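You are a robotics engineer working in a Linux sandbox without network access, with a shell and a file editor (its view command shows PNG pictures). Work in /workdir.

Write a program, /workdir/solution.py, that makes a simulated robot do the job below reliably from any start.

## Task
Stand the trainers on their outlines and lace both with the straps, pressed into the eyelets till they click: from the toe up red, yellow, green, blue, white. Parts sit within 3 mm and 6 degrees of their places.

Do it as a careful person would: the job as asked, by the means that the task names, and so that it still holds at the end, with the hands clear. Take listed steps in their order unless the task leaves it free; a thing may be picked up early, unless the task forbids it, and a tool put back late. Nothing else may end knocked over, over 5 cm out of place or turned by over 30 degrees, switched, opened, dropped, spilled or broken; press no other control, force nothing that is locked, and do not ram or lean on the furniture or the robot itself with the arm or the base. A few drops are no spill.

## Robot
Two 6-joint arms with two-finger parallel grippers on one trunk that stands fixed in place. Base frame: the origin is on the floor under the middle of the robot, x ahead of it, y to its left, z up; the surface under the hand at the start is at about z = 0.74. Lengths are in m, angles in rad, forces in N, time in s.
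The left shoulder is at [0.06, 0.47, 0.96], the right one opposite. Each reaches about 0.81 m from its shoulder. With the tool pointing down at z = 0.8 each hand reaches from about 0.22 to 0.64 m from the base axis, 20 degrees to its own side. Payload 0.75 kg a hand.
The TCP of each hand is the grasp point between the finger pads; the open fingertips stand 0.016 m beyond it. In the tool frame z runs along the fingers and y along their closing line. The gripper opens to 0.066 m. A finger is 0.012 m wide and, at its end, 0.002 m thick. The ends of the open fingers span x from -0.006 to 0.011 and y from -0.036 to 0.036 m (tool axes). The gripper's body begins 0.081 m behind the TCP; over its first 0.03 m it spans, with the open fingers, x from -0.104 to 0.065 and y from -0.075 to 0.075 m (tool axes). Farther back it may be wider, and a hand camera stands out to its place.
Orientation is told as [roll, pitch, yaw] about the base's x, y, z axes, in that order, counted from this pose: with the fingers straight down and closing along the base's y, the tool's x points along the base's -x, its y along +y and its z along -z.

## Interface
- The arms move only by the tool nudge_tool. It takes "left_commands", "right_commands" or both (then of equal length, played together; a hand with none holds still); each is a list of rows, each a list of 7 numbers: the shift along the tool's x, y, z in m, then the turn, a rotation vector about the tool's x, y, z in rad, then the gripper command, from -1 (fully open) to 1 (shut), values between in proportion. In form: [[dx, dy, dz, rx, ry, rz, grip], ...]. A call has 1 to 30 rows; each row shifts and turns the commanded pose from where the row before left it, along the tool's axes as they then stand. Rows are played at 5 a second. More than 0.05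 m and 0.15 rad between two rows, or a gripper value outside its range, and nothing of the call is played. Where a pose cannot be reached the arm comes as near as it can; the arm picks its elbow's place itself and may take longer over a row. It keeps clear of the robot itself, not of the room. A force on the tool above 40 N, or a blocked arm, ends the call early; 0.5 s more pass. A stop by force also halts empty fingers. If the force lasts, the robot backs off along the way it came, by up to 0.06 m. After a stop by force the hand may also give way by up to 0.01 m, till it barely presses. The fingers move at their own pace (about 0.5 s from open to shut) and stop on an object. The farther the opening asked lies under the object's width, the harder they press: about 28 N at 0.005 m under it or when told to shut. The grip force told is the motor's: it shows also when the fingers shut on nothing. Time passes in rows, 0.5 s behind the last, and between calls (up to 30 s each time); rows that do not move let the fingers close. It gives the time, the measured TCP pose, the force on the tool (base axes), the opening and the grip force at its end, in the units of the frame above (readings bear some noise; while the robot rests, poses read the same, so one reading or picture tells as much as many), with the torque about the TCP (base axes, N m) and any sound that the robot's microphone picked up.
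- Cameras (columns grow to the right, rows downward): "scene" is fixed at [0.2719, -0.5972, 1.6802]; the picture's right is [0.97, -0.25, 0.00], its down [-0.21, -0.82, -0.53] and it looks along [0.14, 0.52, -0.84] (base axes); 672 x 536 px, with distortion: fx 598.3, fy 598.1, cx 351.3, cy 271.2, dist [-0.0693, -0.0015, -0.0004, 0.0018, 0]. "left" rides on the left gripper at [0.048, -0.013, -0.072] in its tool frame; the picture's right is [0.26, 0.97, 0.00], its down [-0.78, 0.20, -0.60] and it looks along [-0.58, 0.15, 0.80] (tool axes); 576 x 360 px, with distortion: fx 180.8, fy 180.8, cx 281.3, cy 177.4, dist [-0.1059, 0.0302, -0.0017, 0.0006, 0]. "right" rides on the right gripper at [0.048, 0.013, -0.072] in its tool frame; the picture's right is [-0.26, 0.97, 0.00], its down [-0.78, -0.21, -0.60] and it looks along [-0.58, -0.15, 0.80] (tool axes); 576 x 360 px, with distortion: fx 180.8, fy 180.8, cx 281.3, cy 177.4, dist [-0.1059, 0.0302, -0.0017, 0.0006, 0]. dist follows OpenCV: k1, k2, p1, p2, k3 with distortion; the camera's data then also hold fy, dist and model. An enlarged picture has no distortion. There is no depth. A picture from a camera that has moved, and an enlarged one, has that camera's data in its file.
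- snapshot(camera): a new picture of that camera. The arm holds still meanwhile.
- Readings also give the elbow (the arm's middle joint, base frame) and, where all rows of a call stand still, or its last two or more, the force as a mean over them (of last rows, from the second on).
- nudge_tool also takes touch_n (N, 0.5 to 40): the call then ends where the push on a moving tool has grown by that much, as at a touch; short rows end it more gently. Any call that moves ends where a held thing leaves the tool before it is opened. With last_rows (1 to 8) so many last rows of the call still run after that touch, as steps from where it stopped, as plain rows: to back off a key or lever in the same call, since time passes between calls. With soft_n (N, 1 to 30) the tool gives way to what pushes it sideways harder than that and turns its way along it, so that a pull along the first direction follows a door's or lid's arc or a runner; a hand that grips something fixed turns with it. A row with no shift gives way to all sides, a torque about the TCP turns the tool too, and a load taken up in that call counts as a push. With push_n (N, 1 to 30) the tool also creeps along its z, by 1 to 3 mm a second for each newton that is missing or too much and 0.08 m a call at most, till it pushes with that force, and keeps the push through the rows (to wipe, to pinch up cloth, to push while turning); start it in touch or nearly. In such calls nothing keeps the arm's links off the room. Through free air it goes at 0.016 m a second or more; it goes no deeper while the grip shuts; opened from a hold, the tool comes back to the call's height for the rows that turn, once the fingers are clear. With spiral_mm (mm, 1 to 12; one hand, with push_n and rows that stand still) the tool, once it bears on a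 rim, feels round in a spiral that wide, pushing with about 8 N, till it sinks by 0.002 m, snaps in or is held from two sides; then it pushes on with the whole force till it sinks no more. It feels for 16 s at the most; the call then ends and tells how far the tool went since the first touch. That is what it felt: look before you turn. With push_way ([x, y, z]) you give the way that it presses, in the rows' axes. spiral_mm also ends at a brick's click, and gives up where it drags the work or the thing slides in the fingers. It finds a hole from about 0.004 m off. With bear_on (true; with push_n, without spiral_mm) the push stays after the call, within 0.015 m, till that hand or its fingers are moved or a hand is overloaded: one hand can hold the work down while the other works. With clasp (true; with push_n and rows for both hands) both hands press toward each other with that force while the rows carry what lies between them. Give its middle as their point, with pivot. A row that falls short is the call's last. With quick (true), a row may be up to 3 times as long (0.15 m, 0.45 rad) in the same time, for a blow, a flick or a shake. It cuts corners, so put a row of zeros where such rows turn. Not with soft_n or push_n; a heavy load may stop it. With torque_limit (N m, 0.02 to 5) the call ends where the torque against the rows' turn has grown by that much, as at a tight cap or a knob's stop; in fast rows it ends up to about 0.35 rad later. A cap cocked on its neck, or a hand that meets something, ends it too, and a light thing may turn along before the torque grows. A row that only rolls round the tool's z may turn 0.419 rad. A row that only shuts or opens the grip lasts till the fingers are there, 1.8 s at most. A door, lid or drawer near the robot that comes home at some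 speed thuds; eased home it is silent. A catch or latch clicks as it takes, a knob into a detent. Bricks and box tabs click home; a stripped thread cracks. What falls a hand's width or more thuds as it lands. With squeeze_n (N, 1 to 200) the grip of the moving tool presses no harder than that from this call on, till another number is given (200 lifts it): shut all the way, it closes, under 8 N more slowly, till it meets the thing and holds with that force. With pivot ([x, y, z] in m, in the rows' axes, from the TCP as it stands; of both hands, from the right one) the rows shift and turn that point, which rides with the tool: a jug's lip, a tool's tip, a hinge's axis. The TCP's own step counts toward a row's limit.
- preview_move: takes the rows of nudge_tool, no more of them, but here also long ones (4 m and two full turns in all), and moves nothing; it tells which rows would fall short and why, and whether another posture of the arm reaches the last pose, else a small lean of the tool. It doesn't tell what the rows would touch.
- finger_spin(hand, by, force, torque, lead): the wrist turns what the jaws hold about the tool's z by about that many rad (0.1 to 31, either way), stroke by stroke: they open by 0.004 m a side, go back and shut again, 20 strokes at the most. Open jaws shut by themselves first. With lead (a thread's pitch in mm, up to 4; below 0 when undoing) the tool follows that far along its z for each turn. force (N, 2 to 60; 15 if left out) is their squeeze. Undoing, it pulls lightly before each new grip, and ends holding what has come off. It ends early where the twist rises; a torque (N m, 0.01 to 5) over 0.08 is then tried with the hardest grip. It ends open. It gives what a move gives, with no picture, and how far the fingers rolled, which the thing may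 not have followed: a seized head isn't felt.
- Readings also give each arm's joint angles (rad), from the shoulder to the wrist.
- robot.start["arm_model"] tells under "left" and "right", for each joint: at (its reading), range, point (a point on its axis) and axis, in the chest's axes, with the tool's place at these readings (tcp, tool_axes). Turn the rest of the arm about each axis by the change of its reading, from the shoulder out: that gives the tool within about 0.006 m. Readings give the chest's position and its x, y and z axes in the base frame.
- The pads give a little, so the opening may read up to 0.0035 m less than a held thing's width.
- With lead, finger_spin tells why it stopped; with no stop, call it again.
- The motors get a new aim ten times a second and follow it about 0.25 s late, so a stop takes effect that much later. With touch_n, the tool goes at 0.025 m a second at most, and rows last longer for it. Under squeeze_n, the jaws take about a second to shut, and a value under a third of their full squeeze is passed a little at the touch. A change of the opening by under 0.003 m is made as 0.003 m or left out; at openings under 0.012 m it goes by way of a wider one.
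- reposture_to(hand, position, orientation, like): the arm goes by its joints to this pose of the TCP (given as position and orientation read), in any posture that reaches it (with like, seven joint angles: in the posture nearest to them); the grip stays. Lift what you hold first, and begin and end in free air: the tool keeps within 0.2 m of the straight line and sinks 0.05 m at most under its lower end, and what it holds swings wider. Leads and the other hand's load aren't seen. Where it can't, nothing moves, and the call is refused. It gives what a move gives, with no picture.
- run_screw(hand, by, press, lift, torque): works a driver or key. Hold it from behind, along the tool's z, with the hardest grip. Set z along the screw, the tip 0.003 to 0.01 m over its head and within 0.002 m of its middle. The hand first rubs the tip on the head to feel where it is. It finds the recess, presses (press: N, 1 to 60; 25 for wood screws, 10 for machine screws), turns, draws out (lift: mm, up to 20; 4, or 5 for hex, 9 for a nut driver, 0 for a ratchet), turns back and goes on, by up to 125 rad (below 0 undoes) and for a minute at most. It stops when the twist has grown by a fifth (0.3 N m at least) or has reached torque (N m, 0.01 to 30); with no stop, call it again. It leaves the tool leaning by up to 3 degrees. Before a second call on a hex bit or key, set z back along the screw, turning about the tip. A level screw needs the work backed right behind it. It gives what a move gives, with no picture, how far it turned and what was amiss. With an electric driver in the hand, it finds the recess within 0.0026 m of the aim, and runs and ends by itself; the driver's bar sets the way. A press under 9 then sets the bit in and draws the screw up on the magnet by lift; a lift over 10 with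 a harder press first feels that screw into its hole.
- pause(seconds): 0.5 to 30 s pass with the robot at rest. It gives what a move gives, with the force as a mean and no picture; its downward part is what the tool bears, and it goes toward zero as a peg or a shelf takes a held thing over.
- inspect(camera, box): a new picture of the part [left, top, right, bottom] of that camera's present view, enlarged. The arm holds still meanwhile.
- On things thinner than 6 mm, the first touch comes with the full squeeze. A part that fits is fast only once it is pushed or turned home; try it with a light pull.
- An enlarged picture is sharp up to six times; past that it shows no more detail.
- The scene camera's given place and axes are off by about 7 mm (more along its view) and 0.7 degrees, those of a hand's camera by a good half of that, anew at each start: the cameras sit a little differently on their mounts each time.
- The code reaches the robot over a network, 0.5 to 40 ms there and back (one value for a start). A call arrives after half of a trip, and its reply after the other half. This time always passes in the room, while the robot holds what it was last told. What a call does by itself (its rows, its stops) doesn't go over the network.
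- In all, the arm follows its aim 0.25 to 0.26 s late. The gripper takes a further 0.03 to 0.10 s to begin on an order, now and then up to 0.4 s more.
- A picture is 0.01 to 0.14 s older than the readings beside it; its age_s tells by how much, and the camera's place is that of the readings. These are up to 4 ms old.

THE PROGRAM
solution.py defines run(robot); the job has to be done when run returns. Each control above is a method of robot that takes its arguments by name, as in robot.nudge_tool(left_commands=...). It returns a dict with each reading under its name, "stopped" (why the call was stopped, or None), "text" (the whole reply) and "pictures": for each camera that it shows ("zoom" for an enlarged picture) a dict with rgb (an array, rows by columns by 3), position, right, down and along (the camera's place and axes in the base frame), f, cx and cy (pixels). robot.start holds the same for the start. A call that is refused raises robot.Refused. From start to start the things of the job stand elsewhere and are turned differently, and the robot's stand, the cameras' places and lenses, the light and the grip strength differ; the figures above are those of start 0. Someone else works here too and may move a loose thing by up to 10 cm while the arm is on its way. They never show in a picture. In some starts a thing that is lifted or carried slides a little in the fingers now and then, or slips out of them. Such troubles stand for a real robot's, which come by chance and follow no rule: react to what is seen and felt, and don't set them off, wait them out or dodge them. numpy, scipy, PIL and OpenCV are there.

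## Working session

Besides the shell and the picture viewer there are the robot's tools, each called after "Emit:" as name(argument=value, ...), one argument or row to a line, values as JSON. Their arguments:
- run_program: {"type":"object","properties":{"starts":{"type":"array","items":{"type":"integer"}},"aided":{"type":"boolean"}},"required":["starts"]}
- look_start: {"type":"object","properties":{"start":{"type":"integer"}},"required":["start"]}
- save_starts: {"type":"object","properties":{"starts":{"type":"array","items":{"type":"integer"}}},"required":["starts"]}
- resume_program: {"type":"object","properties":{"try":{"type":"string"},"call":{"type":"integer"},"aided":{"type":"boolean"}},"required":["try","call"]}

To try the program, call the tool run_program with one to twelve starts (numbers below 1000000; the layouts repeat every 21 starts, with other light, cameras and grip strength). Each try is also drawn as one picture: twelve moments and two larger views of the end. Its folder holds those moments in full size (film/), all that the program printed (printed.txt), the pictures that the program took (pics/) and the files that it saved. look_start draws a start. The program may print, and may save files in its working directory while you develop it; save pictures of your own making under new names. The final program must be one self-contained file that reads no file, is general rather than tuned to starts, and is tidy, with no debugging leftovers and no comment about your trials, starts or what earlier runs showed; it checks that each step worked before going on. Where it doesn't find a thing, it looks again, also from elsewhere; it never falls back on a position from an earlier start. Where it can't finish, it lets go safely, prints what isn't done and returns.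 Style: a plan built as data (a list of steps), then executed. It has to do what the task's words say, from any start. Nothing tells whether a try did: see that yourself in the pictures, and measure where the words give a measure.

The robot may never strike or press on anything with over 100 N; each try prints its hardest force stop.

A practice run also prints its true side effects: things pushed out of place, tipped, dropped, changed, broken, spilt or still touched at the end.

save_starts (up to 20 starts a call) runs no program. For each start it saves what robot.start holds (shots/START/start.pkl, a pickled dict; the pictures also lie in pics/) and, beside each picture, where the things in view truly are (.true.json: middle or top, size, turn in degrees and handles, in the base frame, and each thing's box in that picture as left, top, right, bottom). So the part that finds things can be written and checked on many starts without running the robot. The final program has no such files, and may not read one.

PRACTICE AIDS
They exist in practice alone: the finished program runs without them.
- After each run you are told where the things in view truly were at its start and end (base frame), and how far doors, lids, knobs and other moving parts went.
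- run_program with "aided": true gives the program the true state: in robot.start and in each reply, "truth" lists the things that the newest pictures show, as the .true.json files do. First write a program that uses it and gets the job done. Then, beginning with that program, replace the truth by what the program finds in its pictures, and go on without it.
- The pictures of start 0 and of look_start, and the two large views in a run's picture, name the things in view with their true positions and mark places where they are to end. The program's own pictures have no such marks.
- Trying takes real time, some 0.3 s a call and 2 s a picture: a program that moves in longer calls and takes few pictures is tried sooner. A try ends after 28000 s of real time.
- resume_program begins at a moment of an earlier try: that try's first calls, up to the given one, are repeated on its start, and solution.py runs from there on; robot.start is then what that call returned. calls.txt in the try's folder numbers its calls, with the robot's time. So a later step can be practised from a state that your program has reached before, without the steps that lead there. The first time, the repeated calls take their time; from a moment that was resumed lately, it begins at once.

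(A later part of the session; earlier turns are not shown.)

```bash
cd /workdir; cat dev/e13.py dev/e6.py dev/tracer.py dev/hooks.py
```

```text
"""stuck straps: deep fork, sustained or repeated pushes"""
from e12 import *
def cycle(s,toward,ahead,mode):
    arm=s.arm
    for _ in range(3):
        s.find()
        if S.is_lying(s.pose): return True
        if s.pose[:3,1]@toward<0: s.pose=s.pose@S.HALF_TURN
        gs=[S.Grasp(S.frame(-S.Z,f*S.Y,S.Z*.0022),.0089) for f in (1,-1)]
        g=min(gs,key=lambda g:sum(s.trouble(rolled(s,a*D)@g.tip) for a in (0,15)))
        if pinch(s,g): break
    else: return True
    truth(s,f'pinched up{s.pose[:3,2].round(2)}')
    held=S.inverse(s.pose)@arm.tip
    arm.follow([arm.joints_for(rolled(s,a*D)@held) for a in np.linspace(0,ahead,9)[1:]],rest=1,learn=False)
    way=S.unit(s.pose[:3,1]-.15*s.pose[:3,2]); home=arm.aim; p0=arm.tip[:3,3]; f=8.; log=[]
    for k in range(10 if mode=='hold' else 7):
        if mode=='hold':
            r=arm.play([home+arm.leads_for(way*f,arm.joints)]*2)
            if r['stopped']: f*=.8
            elif k>1: arm.note(arm.robot.pause(seconds=4))
            n=np.linalg.norm(arm.force); log.append(f'{f:.0f}:{n:.0f}')
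            if not r['stopped']: f=min(f+np.clip((36-n)*.6,-6,8),40)
        else:
            r=arm.play([home+arm.leads_for(way*50,arm.joints)]*3+[home]); log+=re.findall(r'at (\d+) N',r['stopped'] or '')
        if np.linalg.norm(arm.tip[:3,3]-p0)>.006 or arm.opening<.005: break
    truth(s,' '.join(log))
    s.open_fingers(); s.back_off()
@guarded
def run(robot):
    s,start=setup(robot); toward=np.array([-1,-.3,0])
    for k in range(7):
        if cycle(s,toward,16,'hold' if (start//21)%2 else 'push'): break
    truth(s,'end')
import sys,os,copy,ctypes; sys.path.insert(0,'/workdir/dev'); ctypes.CDLL('libc.so.6').mallopt(-3,1<<20)
from hooks import *; from tracer import *
S=load(); instrument_straps(S,*instrument(S))
S.Picture.__getstate__=lambda p:dict(p.__dict__,layers={})
def attach(c,robot):
    c.robot=robot
    for a in c.arms.values(): a.robot=robot
def checkpoint(c,k):
    robot=c.robot; r=robot.pause(seconds=0.5)
    attach(c,None); pickle.dump((c,k),open(f'ck{k:02d}_call{robot.k}_t{r["t"]:.2f}.pkl','wb')); attach(c,robot)
    print('== checkpoint',k,'call',robot.k,'t',r['t'],flush=True)
def steps(c):
    out=[c.get_ready]
    for t in c.trainers.values(): out.append(lambda t=t:(t.stand(),c.park()))
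    out.append(c.survey)
    for colour in S.COLOURS:
        for t in c.trainers.values():
            def lace(t=t,colour=colour):
                c.park([a for a in c.arms.values() if a is not t.arm]); S.Strap(t,colour).lace()
            out.append(lace)
    return out
def run(robot,upto=99):
    resumed=robot.start['t']>0
    if resumed:
        fs=sorted(glob.glob('/workdir/runs/*/ck*_t*.pkl'),key=lambda f:(round(abs(float(f.split('_t')[-1][:-4])-robot.start['t']),2),f))
        print('resuming from',fs[0],robot.start['t']); c,k=pickle.load(open(fs[0],'rb')); attach(c,Rec(robot)); c.robot.k=int(fs[0].split('call')[1].split('_')[0])
    else: c,k=S.Cell(Rec(robot)),0
    for i,f in enumerate(steps(c)[:upto]):
        if i<k: continue
        try: f()
        except S.Failed as e:
            print('STEP FAILED',i,e)
            if i<3: break
            for a in c.arms.values():
                if a.opening<.02: a.rest(); a.work_fingers(.03)
        checkpoint(c,i+1)
    c.survey(); import resource; u=resource.getrusage(0); print('RSS MB',u.ru_maxrss//1024,'cpu',u.ru_utime); print('\n'*2500)
"""wrap the program's functions to log and draw what they do"""
from hooks import *
def instrument(S,save=True):
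    T=[0.0]
    def wrap(owner,name,after):
        f=getattr(owner,name)
        def g(*a,**k):
            try: r=f(*a,**k)
            except S.Failed as e: print(f'{T[0]:.0f}s',name,'FAILED',e); raise
            try: m=after(r,*a,**k)
            except Exception as e: m='(tracer: %r)'%e
            if m: print(f'{T[0]:.0f}s',name,m,flush=True)
            return r
        setattr(owner,name,g)
    def note(r,a,reply):
        T[0]=reply['t']
        if reply.get('stopped') or reply.get('heard'): return f"{a.name} {reply.get('heard','')} {(reply['stopped'] or '')[:90]} F {a.force}"
    wrap(S.Arm,'note',note)
    LOG=[]
    def fol(r,a,path,*x,**k):
        LOG.append((a.name,np.array(path),a.aim.copy(),a.joints.copy(),a.lag.copy(),x,k,a.opening)); 
        if save and len(LOG)%10==0: pickle.dump(LOG,open('moves.pkl','wb'))
    wrap(S.Arm,'follow',fol)
    def ov(p,items,name):
        if save: overlay(S,p,items,f'{T[0]:03.0f}s_{name}')
    wrap(S,'find_fingers',lambda r,a:f'{a.name} {r} {(a.mount[:3,3]*1e3).round(1)}')
    def sv(r,robot):
        if save: N[0]+=1; cv2.imwrite(f'o{N[0]:03d}_scene.jpg',r.rgb[...,::-1]); pickle.dump(dict(rgb=r.rgb,f=r.f,cx=r.centre[0],cy=r.centre[1],pose=r.pose,hidden=r.hidden),open(f'scene{N[0]:03d}.pkl','wb'))
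    wrap(S,'survey',sv)
    wrap(S,'spot_board',lambda r,p:'None' if r is None else f'{r[:2,3]} {np.degrees(S.yaw_of(r)):.1f}')
    wrap(S,'fit_eyelets',lambda r,p,e,*a,**k:ov(p,[(e,r.pose)],f'eye{r.support*100:.0f}_{r.count}'))
    def lo(r,a,O,Tt):
        if not Tt: ov(O[-1].picture,[(S.Outline(a.side>0),O[-1].pose)],'outline')
        else: return f'{np.degrees(a.offsets).round(1)} {r[:3,3]} {np.degrees(S.yaw_of(r)):.1f} n={len(O)}'
    wrap(S,'learn_offsets',lo)
    wrap(S.Trainer,'find',lambda r,t:six(S,t.place,t.pose))
    wrap(S.Trainer,'take',lambda r,t:f'{r} w{t.arm.opening} {t.arm.reply[t.arm.name+"_finger_force"]}N '+six(S,t.pose@t.grasp,t.arm.tip))
    wrap(S.Trainer,'carry_to',lambda r,t,w,*a,**k:f'{r} z{(w[2,3]-t.place[2,3])*1e3:.0f} '+six(S,w,t.pose)+' grip '+six(S,t.pose@t.grasp,t.arm.tip))
    return wrap,ov

def gname(S,g):
    z=g.held[:3,2]; y=g.held[:3,1]
    kind='ends' if abs(y[0])>.9 else 'hgt' if abs(y[2])>.9 else 'wid'
    return f"{'L' if g.laces else 'S'}-{kind} slant{np.degrees(np.arctan2(-z[1],-z[2])):.0f} lean{np.degrees(np.arcsin(z[0])):.0f} flip{np.sign(y.sum()):.0f} askew{np.degrees(S.angle(g.held,g.tip)):.0f}"
def where(S,p): return f'{p[:3,3].round(3)} yaw{np.degrees(S.yaw_of(p)):.0f} up{p[:3,2].round(2)}'
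def instrument_straps(S,wrap,ov):
    last={'g':S.GRASPS[0]}
    init=S.Fit.__init__
    def finit(f,picture,shape,stuff,*a,**k):
        init(f,picture,shape,stuff,*a,**k)
        if stuff in S.COLOURS:
            if last.get('fit') is None or last['fit'].picture is not picture or f.support>=last['fit'].support: last['fit']=f
    S.Fit.__init__=finit
    def show(s,name):
        f=last.pop('fit',None)
        if f is None: return 'nofit'
        h=f.picture.hidden; f.picture.hidden=0*h
        ov(f.picture,[(s.solid,f.pose)],f'{s.colour}_{name}{f.support*100:.0f}'); f.picture.hidden=h
        return f'sup {f.support:.2f}/{f.count}'
    wrap(S.Strap,'scene_hints',lambda r,s,a:(last.pop('fit',0),f'{s.name} {[list(p[:2].round(3)) for p in r[:4]]}'.replace('np.float64',''))[1])
    wrap(S.Strap,'seek_near',lambda r,s,p,rad:f'{r} {show(s,"seek")} '+(where(S,s.pose) if r else ''))
    wrap(S.Strap,'choose_grasp',lambda r,s,t:(last.__setitem__('g',r),f'{gname(S,r)} trouble {s.trouble(s.pose@r.tip):.2f}')[1])
    wrap(S.Strap,'track',lambda r,s:f'{r} {show(s,"track")} '+six(S,s.pose@last["g"].tip,s.arm.tip))
    def hold(r,s,*a,**k):
        last['h']=f'{r is not None} w{s.arm.opening*1e3:.1f} {show(s,"hold")} '+six(S,S.inverse(last["g"].held),S.inverse(s.held))
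        if 'also' not in k: return last['h']
    wrap(S.Strap,'check_hold',hold)
    wrap(S.Arm,'is_free',lambda r,a,t,*x:None if r else f'False {where(S,t)}')
    wrap(S.Strap,'take',lambda r,s,g:f'{r} w{s.arm.opening*1e3:.1f}')
    wrap(S.Strap,'put_aside',lambda r,s:f'{r} {where(S,s.pose)}')
    wrap(S.Strap,'measure',lambda r,s:'None' if r is None else f'{(r[:3]*1e3).round(1)} {np.degrees(r[3:]).round(1)} shoe '+six(S,s.trainer.place,s.trainer.pose)+' hold '+last['h'])
    for n in ('thread','press'): wrap(S.Strap,n,lambda r,s:f'{r} '+six(S,s.seat,s.arm.tip@S.inverse(s.held))+f' F{s.arm.force}')
    def seated(r,s):
        f=last.get('fit'); return f'{r} '+six(S,s.seat,f.pose)+' '+show(s,'seated')
    wrap(S.Strap,'is_seated',seated)
"""development hooks: save pictures with overlays, log moves"""
import sys,glob,types,pickle,time,cv2,numpy as np
np.set_printoptions(precision=4,suppress=True,linewidth=200)
def load(upto='99'):
    m=types.ModuleType('S'); sys.modules['S']=m
    src=''.join(open(f).read() for f in sorted(glob.glob('/workdir/src/*.py')) if f.split('/')[-1][:2]<=upto)
    exec(compile(src,'/workdir/tmp/built.py','exec'),m.__dict__)
    try: open('/workdir/tmp/built.py','w').write(src)
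    except OSError: pass
    return m
N=[0]
def overlay(S,pic,items,name,save=True):
    im=pic.rgb[...,::-1].copy()
    for shape,where in items:
        P,n=shape.outline(pic,where)
        uv=pic.project(S.carry(where,P))
        for u in uv[pic.shows(uv)]: cv2.circle(im,tuple((u*8).astype(int)),5,(255,0,255),-1,cv2.LINE_AA,3)
    N[0]+=1
    if save: cv2.imwrite(f'o{N[0]:03d}_{name}.jpg',im,[1,90])
    return im
def six(S,a,b):
    d=S.between(a,b); return f'{(d[:3]*1e3).round(1)} {np.degrees(d[3:]).round(1)}'
def truthT(S,t,flip=1):
    R=S.rot(S.Z*np.radians(t['yaw']))@(S.rot(S.X*flip*np.pi/2) if t['tilt']>45 else np.eye(3))
    return S.pose(R,np.array(t['centre'])-R@[0,0,.0032])
class Rec:
    """records every call; optionally replays the first n calls of an earlier record"""
    def __init__(s,robot,replay=None,n=0):
        s.robot=robot; s.out=open('rec.pkl','wb'); s.k=0; s.n=n; s.Refused=getattr(robot,'Refused',Exception)
        s.old=read_rec(replay) if replay else None
        s.start=unpack(s.old[0][2]) if replay else robot.start
        s.put('start',{},s.start)
    def put(s,name,kw,r):
        if 'pictures' in r: r=dict(r,pictures={c:dict(p,rgb=cv2.imencode('.png',p['rgb'],[cv2.IMWRITE_PNG_COMPRESSION,1])[1]) for c,p in r['pictures'].items()})
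        pickle.dump((name,kw,r),s.out); s.out.flush()
    def __getattr__(s,name):
        def call(**kw):
            s.k+=1
            if s.k<=s.n:
                assert s.old[s.k][0]==name,(s.k,name,s.old[s.k][0]); pickle.dump(s.old[s.k],s.out); return unpack(s.old[s.k][2])
            r=getattr(s.robot,name)(**kw); s.put(name,kw,r); return r
        return call
def unpack(r):
    return dict(r,pictures={c:dict(p,rgb=cv2.imdecode(p['rgb'],1)) for c,p in r['pictures'].items()}) if 'pictures' in r else r
def read_rec(path):
    out=[]; f=open(path if path.endswith('.pkl') else f'/workdir/runs/{path}/rec.pkl','rb')
    while True:
        try: out.append(pickle.load(f))
        except (EOFError,pickle.UnpicklingError): return out
def plot(series,size=(260,200),title=''):
    """series: list of (x,y,bgr)"""
    im=np.full((size[1],size[0],3),255,np.uint8); xs=np.concatenate([s[0] for s in series]); ys=np.concatenate([s[1] for s in series])
    fx=lambda x:(10+(np.array(x)-xs.min())/(np.ptp(xs)+1e-9)*(size[0]-20)).astype(int); fy=lambda y:(size[1]-15-(np.array(y)-ys.min())/(np.ptp(ys)+1e-9)*(size[1]-35)).astype(int)
    cv2.line(im,(int(fx(0)),0),(int(fx(0)),999),(200,)*3); cv2.line(im,(0,int(fy(0))),(999,int(fy(0))),(200,)*3)
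    for x,y,c in series:
        for u,v in zip(fx(x),fy(y)): cv2.circle(im,(int(u),int(v)),2,c,-1)
    cv2.putText(im,f'{title} y {ys.min():.1f}..{ys.max():.1f}',(2,11),0,.38,(0,0,0)); cv2.putText(im,f'x {xs.min():.1f}..{xs.max():.1f}',(2,size[1]-3),0,.38,(0,0,0)); cv2.rectangle(im,(0,0),(size[0]-1,size[1]-1),(0,0,0))
    return im
sys.path.insert(0,'/workdir/tmp')
from mont import mont

def guarded(f):
    def g(*a,**k):
        import traceback
        try: f(*a,**k)
        except Exception: print(traceback.format_exc())
        print('\n'*2500)
    return g
```

```bash
cd /workdir; cat dev/e9.py dev/e10.py dev/e11.py dev/e12.py | head -220; cat tmp/evalfit.py tmp/ev4.py; cat tmp/sum.sh tmp/log.sh tmp/x.sh; cat dev/ed.py
```

```text
"""stuck straps"""
import os,re
from e6 import *
WHO={12:('left','blue'),5:('left','blue'),14:('left','green'),18:('left','blue'),8:('right','blue'),4:('left','red'),17:('left','green'),13:('right','white')}
def truth(s,name):
    r=s.arm.robot.snapshot(camera=s.arm.name); tr=r['truth']; tr=tr['things'] if isinstance(tr,dict) else tr
    t=min((t for t in tr if s.colour in t['name'] and 'strap' in t['name']),key=lambda t:np.linalg.norm(t['centre']-s.pose[:3,3]),default=None)
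    a=s.arm; print('   >',name,t and (t['centre'],t['yaw'],t['tilt']),'tip',a.tip[:3,3].round(4),'w',a.opening,'F',a.force,flush=True)
def pinch(s,grasp):
    arm=s.arm; arm.set_opening(grasp.width+.01)
    for back,go in ((0.045,arm.travel),(0.024,arm.move),(0.013,arm.move),(0.009,arm.move)):
        go(s.pose@grasp.tip@S.shift(-S.Z*back))
        if not s.track(): return False
        if back<0.02 and np.hypot(*S.between(s.pose@grasp.tip,arm.tip)[:2])<1.2e-3: break
    arm.follow(arm.line(S.shift(-S.Z*1e-3)@s.pose@grasp.tip,0.004),rest=1,learn=False); arm.work_fingers(0); s.held=grasp.held
    return True
def top(s,x,z,width):
    gs=[(p,S.Grasp(S.frame(-S.Z,f*S.Y,[x*e,0,z]),width)) for p,e in ((s.pose,1),) for f in (1,-1)]
    return min(gs,key=lambda g:s.trouble(g[0]@g[1].tip))[1]
def hook(s,t,depth):
    t*=S.DEG; out=[]
    for side in (1,-1):
        for f in (1,-1):
            z=np.array([0,-side*np.sin(t),-np.cos(t)])
            g=S.Grasp(S.frame(z,f*np.cross(S.X,z),S.BLOCK+depth*z),.0041*np.cos(t)+.006*np.sin(t)+.0048-.004); g.side=side
            out.append((s.trouble(s.pose@g.tip),g))
    out.sort(key=lambda o:o[0]); print('   > hooks',[(round(a,2),g.side) for a,g in out]); return out[0][1]
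def attempt(s,tilt,elev,depth):
    arm=s.arm
    for _ in range(3):
        s.find()
        if S.is_lying(s.pose): return True
        g=hook(s,tilt,depth)
        if pinch(s,g): break
    way=s.pose[:3,:3]@[0,-g.side*np.cos(elev*S.DEG),np.sin(elev*S.DEG)]
    truth(s,f'pinched tilt{tilt} elev{elev} way{way.round(1)}'); aim=arm.aim; p0=arm.tip[:3,3]; leads=arm.leads_for(way,arm.joints)
    for f in (10,20,26,32,38,44,50):
        r=arm.play(list(np.linspace(arm.aim,aim+f*leads,3)[1:])+[aim+f*leads]*3); truth(s,f'pull{f}')
        if r['stopped'] or np.linalg.norm(arm.tip[:3,3]-p0)>.02 or arm.opening<.002: break
    free=arm.tip[2,3]-p0[2]>.015 and arm.opening>.004
    if free: return True
    s.open_fingers(); s.back_off()
def variant(s,v):
    for a in [[(40,65,.005),(0,15,.006)],[(0,15,.006),(40,65,.005)],[(30,45,.006)]*2,[(45,80,.005)]*2][v]:
        if attempt(s,*a): break
    truth(s,'end')
@guarded
def run(robot,v=None):
    start=int(re.search(r'start(\d+)',os.getcwd()).group(1))
    c=S.Cell(Rec(robot)); side,colour=WHO[start%21]; t=c.trainers[side]
    c.get_ready(); t.stand(); c.survey(); checkpoint(c,99)
    variant(S.Strap(t,colour),(start//21)%4 if v is None else v); print('\n'*2500)
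"""stuck straps: lever them over with a deep fork grasp"""
from e9 import *
WHO[18]=('left','blue')
def fork(s,toward):
    best=[]
    for f in (1,-1):
        for lean in (0,-15,15,-28,28):
            g=S.Grasp(S.frame(-S.Z*np.cos(lean*S.DEG)+S.X*np.sin(lean*S.DEG),f*S.Y,S.BLOCK-S.Z*(.0035-.005*abs(np.sin(lean*S.DEG)))),.0089)
            best.append((s.trouble(s.pose@g.tip)+.002*abs(lean),lean,g))
    best.sort(key=lambda o:o[0]); print('   > fork',[(round(a,2),l) for a,l,g in best[:3]]); return best[0][2]
def lever(s,toward,roll,elev,creep):
    arm=s.arm
    for _ in range(3):
        s.find()
        if S.is_lying(s.pose): return True
        g=fork(s,toward)
        if pinch(s,g): break
    side=np.sign(s.pose[:3,1]@toward)
    way=s.pose[:3,:3]@[0,side*np.cos(elev*S.DEG),np.sin(elev*S.DEG)]
    truth(s,f'pinched way{way.round(1)}'); p0=arm.tip[:3,3]
    rolled=s.pose@S.pose(S.rot(-S.X*side*roll*S.DEG))@S.inverse(s.pose)@arm.tip
    rolled[:3,3]=p0
    arm.follow(arm.line(rolled,.004),rest=1,learn=False); truth(s,'rolled')
    aim=arm.aim; leads=arm.leads_for(way,arm.joints)
    free=lambda:np.linalg.norm(arm.tip[:3,3]-p0)>.02 or arm.opening<.004
    if creep:
        r=arm.play(list(np.linspace(aim,aim+20*leads,5)[1:])); truth(s,'push20')
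        if not r['stopped'] and not free():
            arm.note(arm.robot.pause(seconds=20)); truth(s,'push20 +20s')
    for f in (30,40,50,60):
        if free(): break
        r=arm.play([aim+f*leads]*3+[aim]); truth(s,f'push{f} {r["stopped"] and r["text"][:0]}')
        if r['stopped']: print('   >',r['stopped'][:120])
    s.open_fingers(); s.back_off(); truth(s,'end')
@guarded
def run(robot):
    start=int(re.search(r'start(\d+)',os.getcwd()).group(1)); v=(start//21)%2
    c=S.Cell(Rec(robot)); side,colour=WHO[start%21]
    if start%21==18 and v: side,colour='right','yellow'
    t=c.trainers[side]
    c.get_ready(); t.stand(); c.survey(); checkpoint(c,99)
    lever(S.Strap(t,colour),np.array([1,.3,0])*(1 if v else -1),15,15,True)
"""stuck straps: sustained roll"""
from e10 import *
def tr(s):
    r=s.arm.robot.snapshot(camera=s.arm.name); t=r['truth']; t=t['things'] if isinstance(t,dict) else t
    return min((t for t in t if s.colour in t['name'] and 'strap' in t['name']),key=lambda t:np.linalg.norm(t['centre']-s.pose[:3,3]),default=None)
def fr(picture,colour,guess,reach=2.5e-3):
    doubt=S.spread([5,6,5],[1.5,8,1.5]) if S.is_lying(guess) else S.spread([5,5,6],[15,6,8])
    return S.Fit(picture,S.STRAPS[colour],colour,guess,doubt,reach)
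S.fit_resting=fr
def lever(s,toward,ahead,reading):
    arm=s.arm
    for _ in range(3):
        s.find()
        if S.is_lying(s.pose): return True
        g=fork(s,toward)
        if pinch(s,g): break
    side=np.sign(s.pose[:3,1]@toward); truth(s,'pinched'); t0=tr(s)['tilt']; tip0=arm.tip; f=0.
    for k in range(16):
        t=tr(s); roll=min(t['tilt']+ahead,56)-t0
        turn=lambda a:s.pose[:3,:3]@S.rot(-S.X*side*a*S.DEG)
        way=turn(t['tilt']-t0+3)[:,1]*side
        want=S.pose(turn(roll)@s.pose[:3,:3].T@tip0[:3,:3],arm.tip[:3,3])
        if k==0: arm.follow(arm.line(want,.004),rest=1,learn=False); continue
        if reading: f=float(np.clip(f+np.clip((reading-np.linalg.norm(arm.force))*.5,-6,6),0,40))
        p=arm.tip[:3,3]
        r=arm.play([arm.joints_for(want)+arm.lag[:,0]+arm.leads_for(way*f,arm.joints)]*2)
        if r['stopped']: f*=.7
        else: arm.note(arm.robot.pause(seconds=6))
        truth(s,f'k{k} f{f:.0f} {bool(r["stopped"])}')
        if np.linalg.norm(arm.tip[:3,3]-p)>.012 or arm.opening<.005: break
    s.open_fingers(); s.back_off(); truth(s,'end')
@guarded
def run(robot):
    start=int(re.search(r'start(\d+)',os.getcwd()).group(1)); v=(start//21)%2
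    c=S.Cell(Rec(robot)); side,colour=WHO[start%21]
    t=c.trainers[side]
    c.get_ready(); t.stand(); c.survey(); checkpoint(c,99)
    lever(S.Strap(t,colour),np.array([-1,-.3,0]),22,35*v)
"""stuck straps: deep fork + firm pushes"""
from e11 import *
D=S.DEG
def setup(robot):
    start=int(re.search(r'start(\d+)',os.getcwd()).group(1)) if 'start' in os.getcwd() else None
    if robot.start['t']>0:
        fs=sorted(glob.glob('/workdir/runs/*/ck99*_t*.pkl'),key=lambda f:(round(abs(float(f.split('_t')[-1][:-4])-robot.start['t']),2),f))
        print('resuming from',fs[0]); c,k=pickle.load(open(fs[0],'rb')); attach(c,Rec(robot)); start=int(re.search(r'start(\d+)',fs[0]).group(1))
        side,colour=WHO[start%21]
    else:
        c=S.Cell(Rec(robot)); side,colour=WHO[start%21]
        c.get_ready(); c.trainers[side].stand(); c.survey(); checkpoint(c,99)
    return S.Strap(c.trainers[side],colour),start
def rolled(s,a): return s.pose@S.shift(S.BLOCK)@S.pose(S.rot(-S.X*a))@S.shift(-S.BLOCK)
def cycle(s,toward,ahead,forces,quick):
    arm=s.arm
    for _ in range(3):
        s.find()
        if S.is_lying(s.pose): return True
        if s.pose[:3,1]@toward<0: s.pose=s.pose@S.HALF_TURN
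        gs=[S.Grasp(S.frame(-S.Z,f*S.Y,S.Z*.0022),.0089) for f in (1,-1)]
        g=min(gs,key=lambda g:sum(s.trouble(rolled(s,a*D)@g.tip) for a in (0,15)))
        if pinch(s,g): break
    else: return True
    truth(s,f'pinched up{s.pose[:3,2].round(2)}')
    held=S.inverse(s.pose)@arm.tip
    arm.follow([arm.joints_for(rolled(s,a*D)@held) for a in np.linspace(0,ahead,6)[1:]],rest=1,learn=False); truth(s,'rolled')
    way=S.unit(s.pose[:3,1]-.12*s.pose[:3,2]); home=arm.aim; p0=arm.tip[:3,3]
    for f in forces:
        lead=arm.leads_for(way*f,arm.joints)
        if quick: S.ROW_SHIFT,S.ROW_TURN=.144,.43
        r=arm.play([home+lead]*3+[home],**({'quick':True} if quick else {}))
        S.ROW_SHIFT,S.ROW_TURN=.048,.145
        truth(s,f'push{f} q{quick} '+str(re.findall(r'at (\d+) N|(blocked)',r['stopped'] or '')))
        if np.linalg.norm(arm.tip[:3,3]-p0)>.006 or arm.opening<.005: break
    s.open_fingers(); s.back_off()
@guarded
def run(robot):
    s,start=setup(robot); toward=np.array([1,.3,0])*(1 if (start//21)%2 else -1)
    for a in ((10,(35,50,50),0),(10,(45,55),1),(10,(55,65),1),(10,(65,65),1),(10,(65,65),1)):
        if cycle(s,toward,*a): break
    truth(s,'end')
import sys,os; sys.path.insert(0,'/workdir/dev')
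from hooks import *
S=load()
def pic(e):
    p=S.Picture(dict(rgb=cv2.imdecode(e['rgb'],1),f=e['f'],cx=e['centre'][0],cy=e['centre'][1]),e['cam']); p.hidden=cv2.imdecode(e['hidden'],0); return p
def pairs():
    for f in sorted(glob.glob('/workdir/tmp/fits_021*.pkl')):
        E=pickle.load(open(f,'rb'))
        for n in sorted({e['n'] for e in E}):
            a=[e for e in E if e['n']==n and e['fn']=='check_hold' and e['over']=='take' and e['reach']<.003]
            b=[e for e in E if e['n']==n and e['fn']=='check_hold' and e['over']=='measure' and e['reach']<.003]
            if a and len(b)>=3: yield f[-6:-4],a[0],b[:3]
def evaluate(fit,verbose=False):
    rows={}
    for run,a,bs in pairs():
        fa=fit(pic(a),a['colour'],a['pose'],a['spread']); ha=S.inverse(a['tip'])@fa.pose
        for b in bs[1:]:
            fb=fit(pic(b),b['colour'],b['tip']@ha,S.spread([1,2,2],[8,3,3])); d=S.between(ha,S.inverse(b['tip'])@fb.pose)
            pins=S.carry(S.step(d),[[.027,0,-.0085],[-.027,0,-.0085]])-[[.027,0,-.0085],[-.027,0,-.0085]]
            rows.setdefault(a['colour'],[]).append(np.r_[d[:3]*1e3,np.degrees(d[3:]),np.linalg.norm(pins[:,:2],axis=1).max()*1e3,fa.support,fb.support])
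        if verbose: print(run,a['colour'],rows[a['colour']][-1].round(2))
    for c,r in rows.items():
        r=np.array(r); print(f'{c:7s}',len(r),'med',np.median(r[:,:6],0).round(1),'mad',(1.5*np.median(abs(r[:,:6]-np.median(r[:,:6],0)),0)).round(1),'pin med/p90',np.percentile(r[:,6],[50,90]).round(2),'sup',r[:,7].mean().round(2),r[:,8].mean().round(2),r[:,8].min().round(2))
if __name__=='__main__':
    std=lambda p,c,g,d:S.Fit(p,S.STRAPS[c],c,g,d,.002)
    print('current'); evaluate(std)
    def lin(p,c,g,d,sig):
        r,gr,b=cv2.split(S.blur(p.rgb.astype(np.float32),0.7)); tot=(r+gr+b+60)/2
        if c!='white': p.layers[c]=p.layer(c)*tot/(S.blur(tot,sig) if sig else 200)
        return std(p,c,g,d)
    for sig in (0,6):
        print('linear',sig); evaluate(lambda *a:lin(*a,sig))
from evalfit import *
import json
for n in range(20):
    th=json.load(open(f'/workdir/shots/{n}/pics/000_scene.true.json'))['things']
    s=[t for t in th if 'strap' in t['name']]
    print(n,len(s),[(t['name'].split()[0],t['centre'][:2]) for t in s if -0.17<t['centre'][1]-(.05 if n==7 else 0)<0.11],end='; ')
print()
ims=[]
for f in sorted(glob.glob('/workdir/tmp/fits_021*.pkl')):
    c=[]
    for e in pickle.load(open(f,'rb')):
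        if e['fn']=='<genexpr>' and e['support']>.7:
            r,g,b=cv2.split(np.log(S.blur(cv2.imdecode(e['rgb'],1).astype(np.float32),1.5)+10)); w=(r-b>.4)&(r-b<1.2)&(abs(g-(r+b)/2-.06)<.1)
            c.append((w.mean()*(w.mean()<.6),e['t'],e,w,np.median(r-b),np.percentile((r-b)[w],[5,50,95]) if w.any() else 0,np.percentile((g-(r+b)/2)[w],[5,50,95]) if w.any() else 0))
    print(f[-6:-4],'median r-b',np.percentile([x[4] for x in c],[0,25,50]).round(2))
    c=sorted({x[1]:x for x in c}.values(),key=lambda x:-x[0])
    for x in c[:2]:
        print('  ',x[5],x[6]); im=cv2.imdecode(x[2]['rgb'],1)[...,::-1].copy(); cs,_=cv2.findContours(x[3].astype(np.uint8),1,1); cv2.drawContours(im,cs,-1,(255,0,255),2); ims.append(cv2.resize(im,None,fx=.55,fy=.55))
cv2.imwrite('/workdir/tmp/a.jpg',np.vstack([np.hstack(ims[i:i+4]) for i in range(0,12,4)]))
#!/bin/bash
for r in "$@"; do echo "## $r"; grep -v '^$' /workdir/runs/$r/printed.txt | grep -E 'FAILED|False|stopped|None$|thud|RSS|Error|resuming' | grep -v 'press None\|find_fingers' | sed 's/  */ /g; s/\[ /[/g; s/ \]/]/g; s/the force on the tool passed its limit at 40 N (the readings/40N/' | cut -c1-130; done
#!/bin/bash
# log.sh run from to : lines between checkpoints
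grep -v '^$' /workdir/runs/$1/printed.txt | sed -n "/checkpoint $2 /,/checkpoint $3 /p" | sed 's/  */ /g; s/\[ /[/g; s/ \]/]/g; s/the force on the tool passed its limit at 40 N (the readings/40N/' | cut -c1-${4:-200}
for d in runs/$1_start*; do echo "## $d"; grep -E '^   >|note|Error' $d/printed.txt | sed 's/  */ /g; s/\[ /[/g; s/ \]/]/g;s/the force on the tool passed its limit at/ /; s/; the commanded.*//; s/(the read.*//' | cut -c1-150; done
def sub(p,*pairs):
    p='/workdir/'+p; s=open(p).read()
    for a,b in pairs:
        assert s.count(a)==1,(p,a,s.count(a)); s=s.replace(a,b)
    open(p,'w').write(s)
def cut(p,a,b,new):
    p='/workdir/'+p; s=open(p).read(); i=s.index(a); j=s.index(b,i) if b else len(s); open(p,'w').write(s[:i]+new+s[j:])
```

```bash
cd /workdir; ls runs | tail -30; df -h /workdir | tail -1; du -sh runs; cat runs/034*/printed.txt | grep -v '^$' | cut -c1-220 | head -60
```

```text
028_start5
028_start54
028_start68
028_start75
029_start12
029_start14
029_start18
029_start26
029_start5
030_start12
030_start14
030_start18
030_start26
030_start5
031_start14
031_start18
031_start26
031_start29
031_start35
031_start39
031_start5
031_start8
032_start14
032_start18
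032_start35
032_start39
033_start18
033_start39
034_start18
034_start39
/dev/vda        252G   12G   70G  14% /
9.4G	runs
2s find_fingers left True [ 42.7 -11.9 -80.7]
2s find_fingers right True [ 43.3  13.5 -86.1]
7s spot_board [ 0.564 -0.014] 2.5
25s find [   9.  -143.1  -13.3] [-0.7 -0.   1.6]
25s learn_offsets [-0.   0.3 -0.8  1.  -0.1  0.5] [ 0.5613 -0.093   0.7531] -0.1 n=4
32s take True w0.0169 33.1N [-0.3 -0.3 -1.5] [ 0.4 -0.5  0.5]
34s carry_to True z7 [ -3.   -0.8 -11.4] [ 0.   0.4 -0.3] grip [-0.3 -0.3 -1.5] [0.8 0.5 0. ]
36s carry_to True z51 [-1.8  0.6 -0.1] [0.1 0.1 0.4] grip [-0.3 -0.3 -1.4] [0.8 0.5 0.1]
38s carry_to True z52 [-2.5  0.4 -7.9] [-0.3  0.8  0.4] grip [-0.3 -0.3 -1.5] [1.  0.3 0.1]
40s carry_to True z44 [ 0.3 -0.2 -0.8] [-0.1 -0.1 -0.2] grip [-0.3 -0.3 -1.6] [1.1 0.3 0.1]
42s carry_to True z-6 [ 1.3 -1.5  3.6] [-0.1 -0.  -0.1] grip [-0.3 -0.3 -1.5] [ 1.3 -0.   0.1]
48s find [ 1.5 -2.2 -2.1] [-0.5 -0.2 -0.3]
== checkpoint 99 call 64 t 56.2
53s scene_hints blue strap of the left trainer [[(0.44), (-0.355)], [(0.434), (-0.385)]]
61s seek_near True sup 0.98/128 [ 0.451 -0.358  0.755] yaw72 up[-0.02  0.01  1.  ]
65s track True sup 0.97/145 [-28.2  -0.6 -22.5] [-42.7  41.7 -82.1]
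66s track True sup 0.93/143 [-9.1  1.3 -9.4] [-42.9  42.3 -82.7]
67s track True sup 0.87/129 [-1.8  0.  -2. ] [-42.9  42.4 -82.1]
   > pinched up[-0.02  0.04  1.  ] ([0.445, -0.361, 0.758], -108.0, 0) tip [ 0.4504 -0.3551  0.7565] w 0.0079 F [-1.6 -0.9  4.8]
73s note right  stopped in row 3 (right hand): the force on the tool passed its limit at 46 N (the reading F [ 5.  -0.1 -1.3]
74s note right  stopped in row 3 (right hand): the force on the tool passed its limit at 47 N (the reading F [ 2.6 -0.2  0.1]
75s note right  stopped in row 3 (right hand): the force on the tool passed its limit at 63 N (the reading F [ 4.5  0.  -0.1]
76s note right  stopped in row 3 (right hand): the force on the tool passed its limit at 47 N (the reading F [ 2.2 -0.2  0.3]
77s note right  stopped in row 3 (right hand): the force on the tool passed its limit at 61 N (the reading F [ 6.   0.3 -0.4]
78s note right  stopped in row 3 (right hand): the force on the tool passed its limit at 48 N (the reading F [ 2.2  0.1 -2.7]
80s note right  stopped in row 3 (right hand): the force on the tool passed its limit at 58 N (the reading F [ 3.6  0.  -1.4]
   > 46 47 63 47 61 48 58 ([0.444, -0.361, 0.758], -107.0, 7) tip [ 0.4491 -0.3561  0.7596] w 0.009 F [ 3.6  0.  -1.4]
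87s seek_near True sup 0.96/137 [ 0.45  -0.358  0.757] yaw73 up[-0.13  0.01  0.99]
91s track True sup 0.96/126 [-31.6  -2.7 -19.3] [-42.7  41.9 -82.8]
92s track True sup 0.88/135 [-9.5 -1.1 -9.1] [-42.3  42.5 -82.8]
93s track True sup 0.89/135 [-2.2  1.4 -2.2] [-43.5  41.8 -82.1]
94s track True sup 0.80/120 [ 1.4 -0.3  1.2] [-44.3  40.9 -81.9]
   > pinched up[-0.14  0.09  0.99] ([0.444, -0.361, 0.759], -107.0, 7) tip [ 0.4481 -0.3584  0.7577] w 0.0079 F [-9.5 -5.3  3. ]
100s note right  stopped in row 3 (right hand): the force on the tool passed its limit at 48 N (the reading F [1.9 0.2 0.1]
101s note right  stopped in row 3 (right hand): the force on the tool passed its limit at 48 N (the reading F [ 2.4  0.4 -0.9]
102s note right  stopped in row 3 (right hand): the force on the tool passed its limit at 58 N (the reading F [ 1.6  0.1 -0.2]
103s note right  stopped in row 3 (right hand): the force on the tool passed its limit at 59 N (the reading F [ 2.9  1.4 -0.4]
104s note right  stopped in row 3 (right hand): the force on the tool passed its limit at 47 N (the reading F [ 3.4 -0.1 -0.9]
105s note right  stopped in row 3 (right hand): the force on the tool passed its limit at 54 N (the reading F [4.1 1.4 0.8]
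106s note right  stopped in row 3 (right hand): the force on the tool passed its limit at 46 N (the reading F [1.4 0.6 0.6]
   > 48 48 58 59 47 54 46 ([0.443, -0.361, 0.759], -107.0, 12) tip [ 0.4483 -0.3587  0.7597] w 0.0094 F [1.4 0.6 0.6]
113s seek_near True sup 0.97/132 [ 0.449 -0.358  0.757] yaw73 up[-0.19  0.    0.98]
117s track True sup 0.91/139 [-29.4  -2.8 -20.3] [-44.   42.3 -81.7]
118s track True sup 0.78/120 [-10.   -0.1  -8.8] [-42.8  42.  -82.5]
119s track True sup 0.77/115 [ 1.5 -0.3 -1.4] [-45.4  40.3 -81.6]
   > pinched up[-0.21  0.1   0.97] ([0.443, -0.361, 0.76], -107.0, 12) tip [ 0.4475 -0.3567  0.7612] w 0.0079 F [-8.8 -5.6  5.1]
125s note right  stopped in row 3 (right hand): the force on the tool passed its limit at 53 N (the reading F [ 3.4 -1.  -2.2]
126s note right  stopped in row 3 (right hand): the force on the tool passed its limit at 45 N (the reading F [ 2.2  0.3 -1.7]
127s note right  stopped in row 3 (right hand): the force on the tool passed its limit at 52 N (the reading F [ 1.9 -0.1 -2.6]
128s note right  stopped in row 3 (right hand): the force on the tool passed its limit at 48 N (the reading F [ 2.3  0.2 -1. ]
129s note right  stopped in row 3 (right hand): the force on the tool passed its limit at 52 N (the reading F [-0.4  0.9 -1.2]
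130s note right  stopped in row 3 (right hand): the force on the tool passed its limit at 47 N (the reading F [ 0.8  0.2 -1.4]
131s note right  stopped in row 3 (right hand): the force on the tool passed its limit at 55 N (the reading F [ 1.3  0.8 -0.6]
   > 53 45 52 48 52 47 55 ([0.443, -0.361, 0.76], -107.0, 17) tip [ 0.4489 -0.3572  0.7603] w 0.0094 F [ 1.3  0.8 -0.6]
139s seek_near True sup 0.92/130 [ 0.449 -0.357  0.758] yaw73 up[-0.27  0.    0.96]
143s track True sup 0.82/111 [-30.5  -1.8 -17.8] [-44.7  41.8 -81.5]
144s track True sup 0.75/114 [-10.1   0.3  -8.9] [-42.3  41.8 -82.5]
145s track True sup 0.78/118 [-0.   0.1 -0.8] [-45.2  40.1 -81.2]
   > pinched up[-0.29  0.1   0.95] ([0.443, -0.361, 0.76], -107.0, 17) tip [ 0.4474 -0.3561  0.7625] w 0.0079 F [-8.8 -5.1  4.5]
151s note right  stopped in row 3 (right hand): the force on the tool passed its limit at 56 N (the reading F [ 1.7 -0.5  1.3]
```

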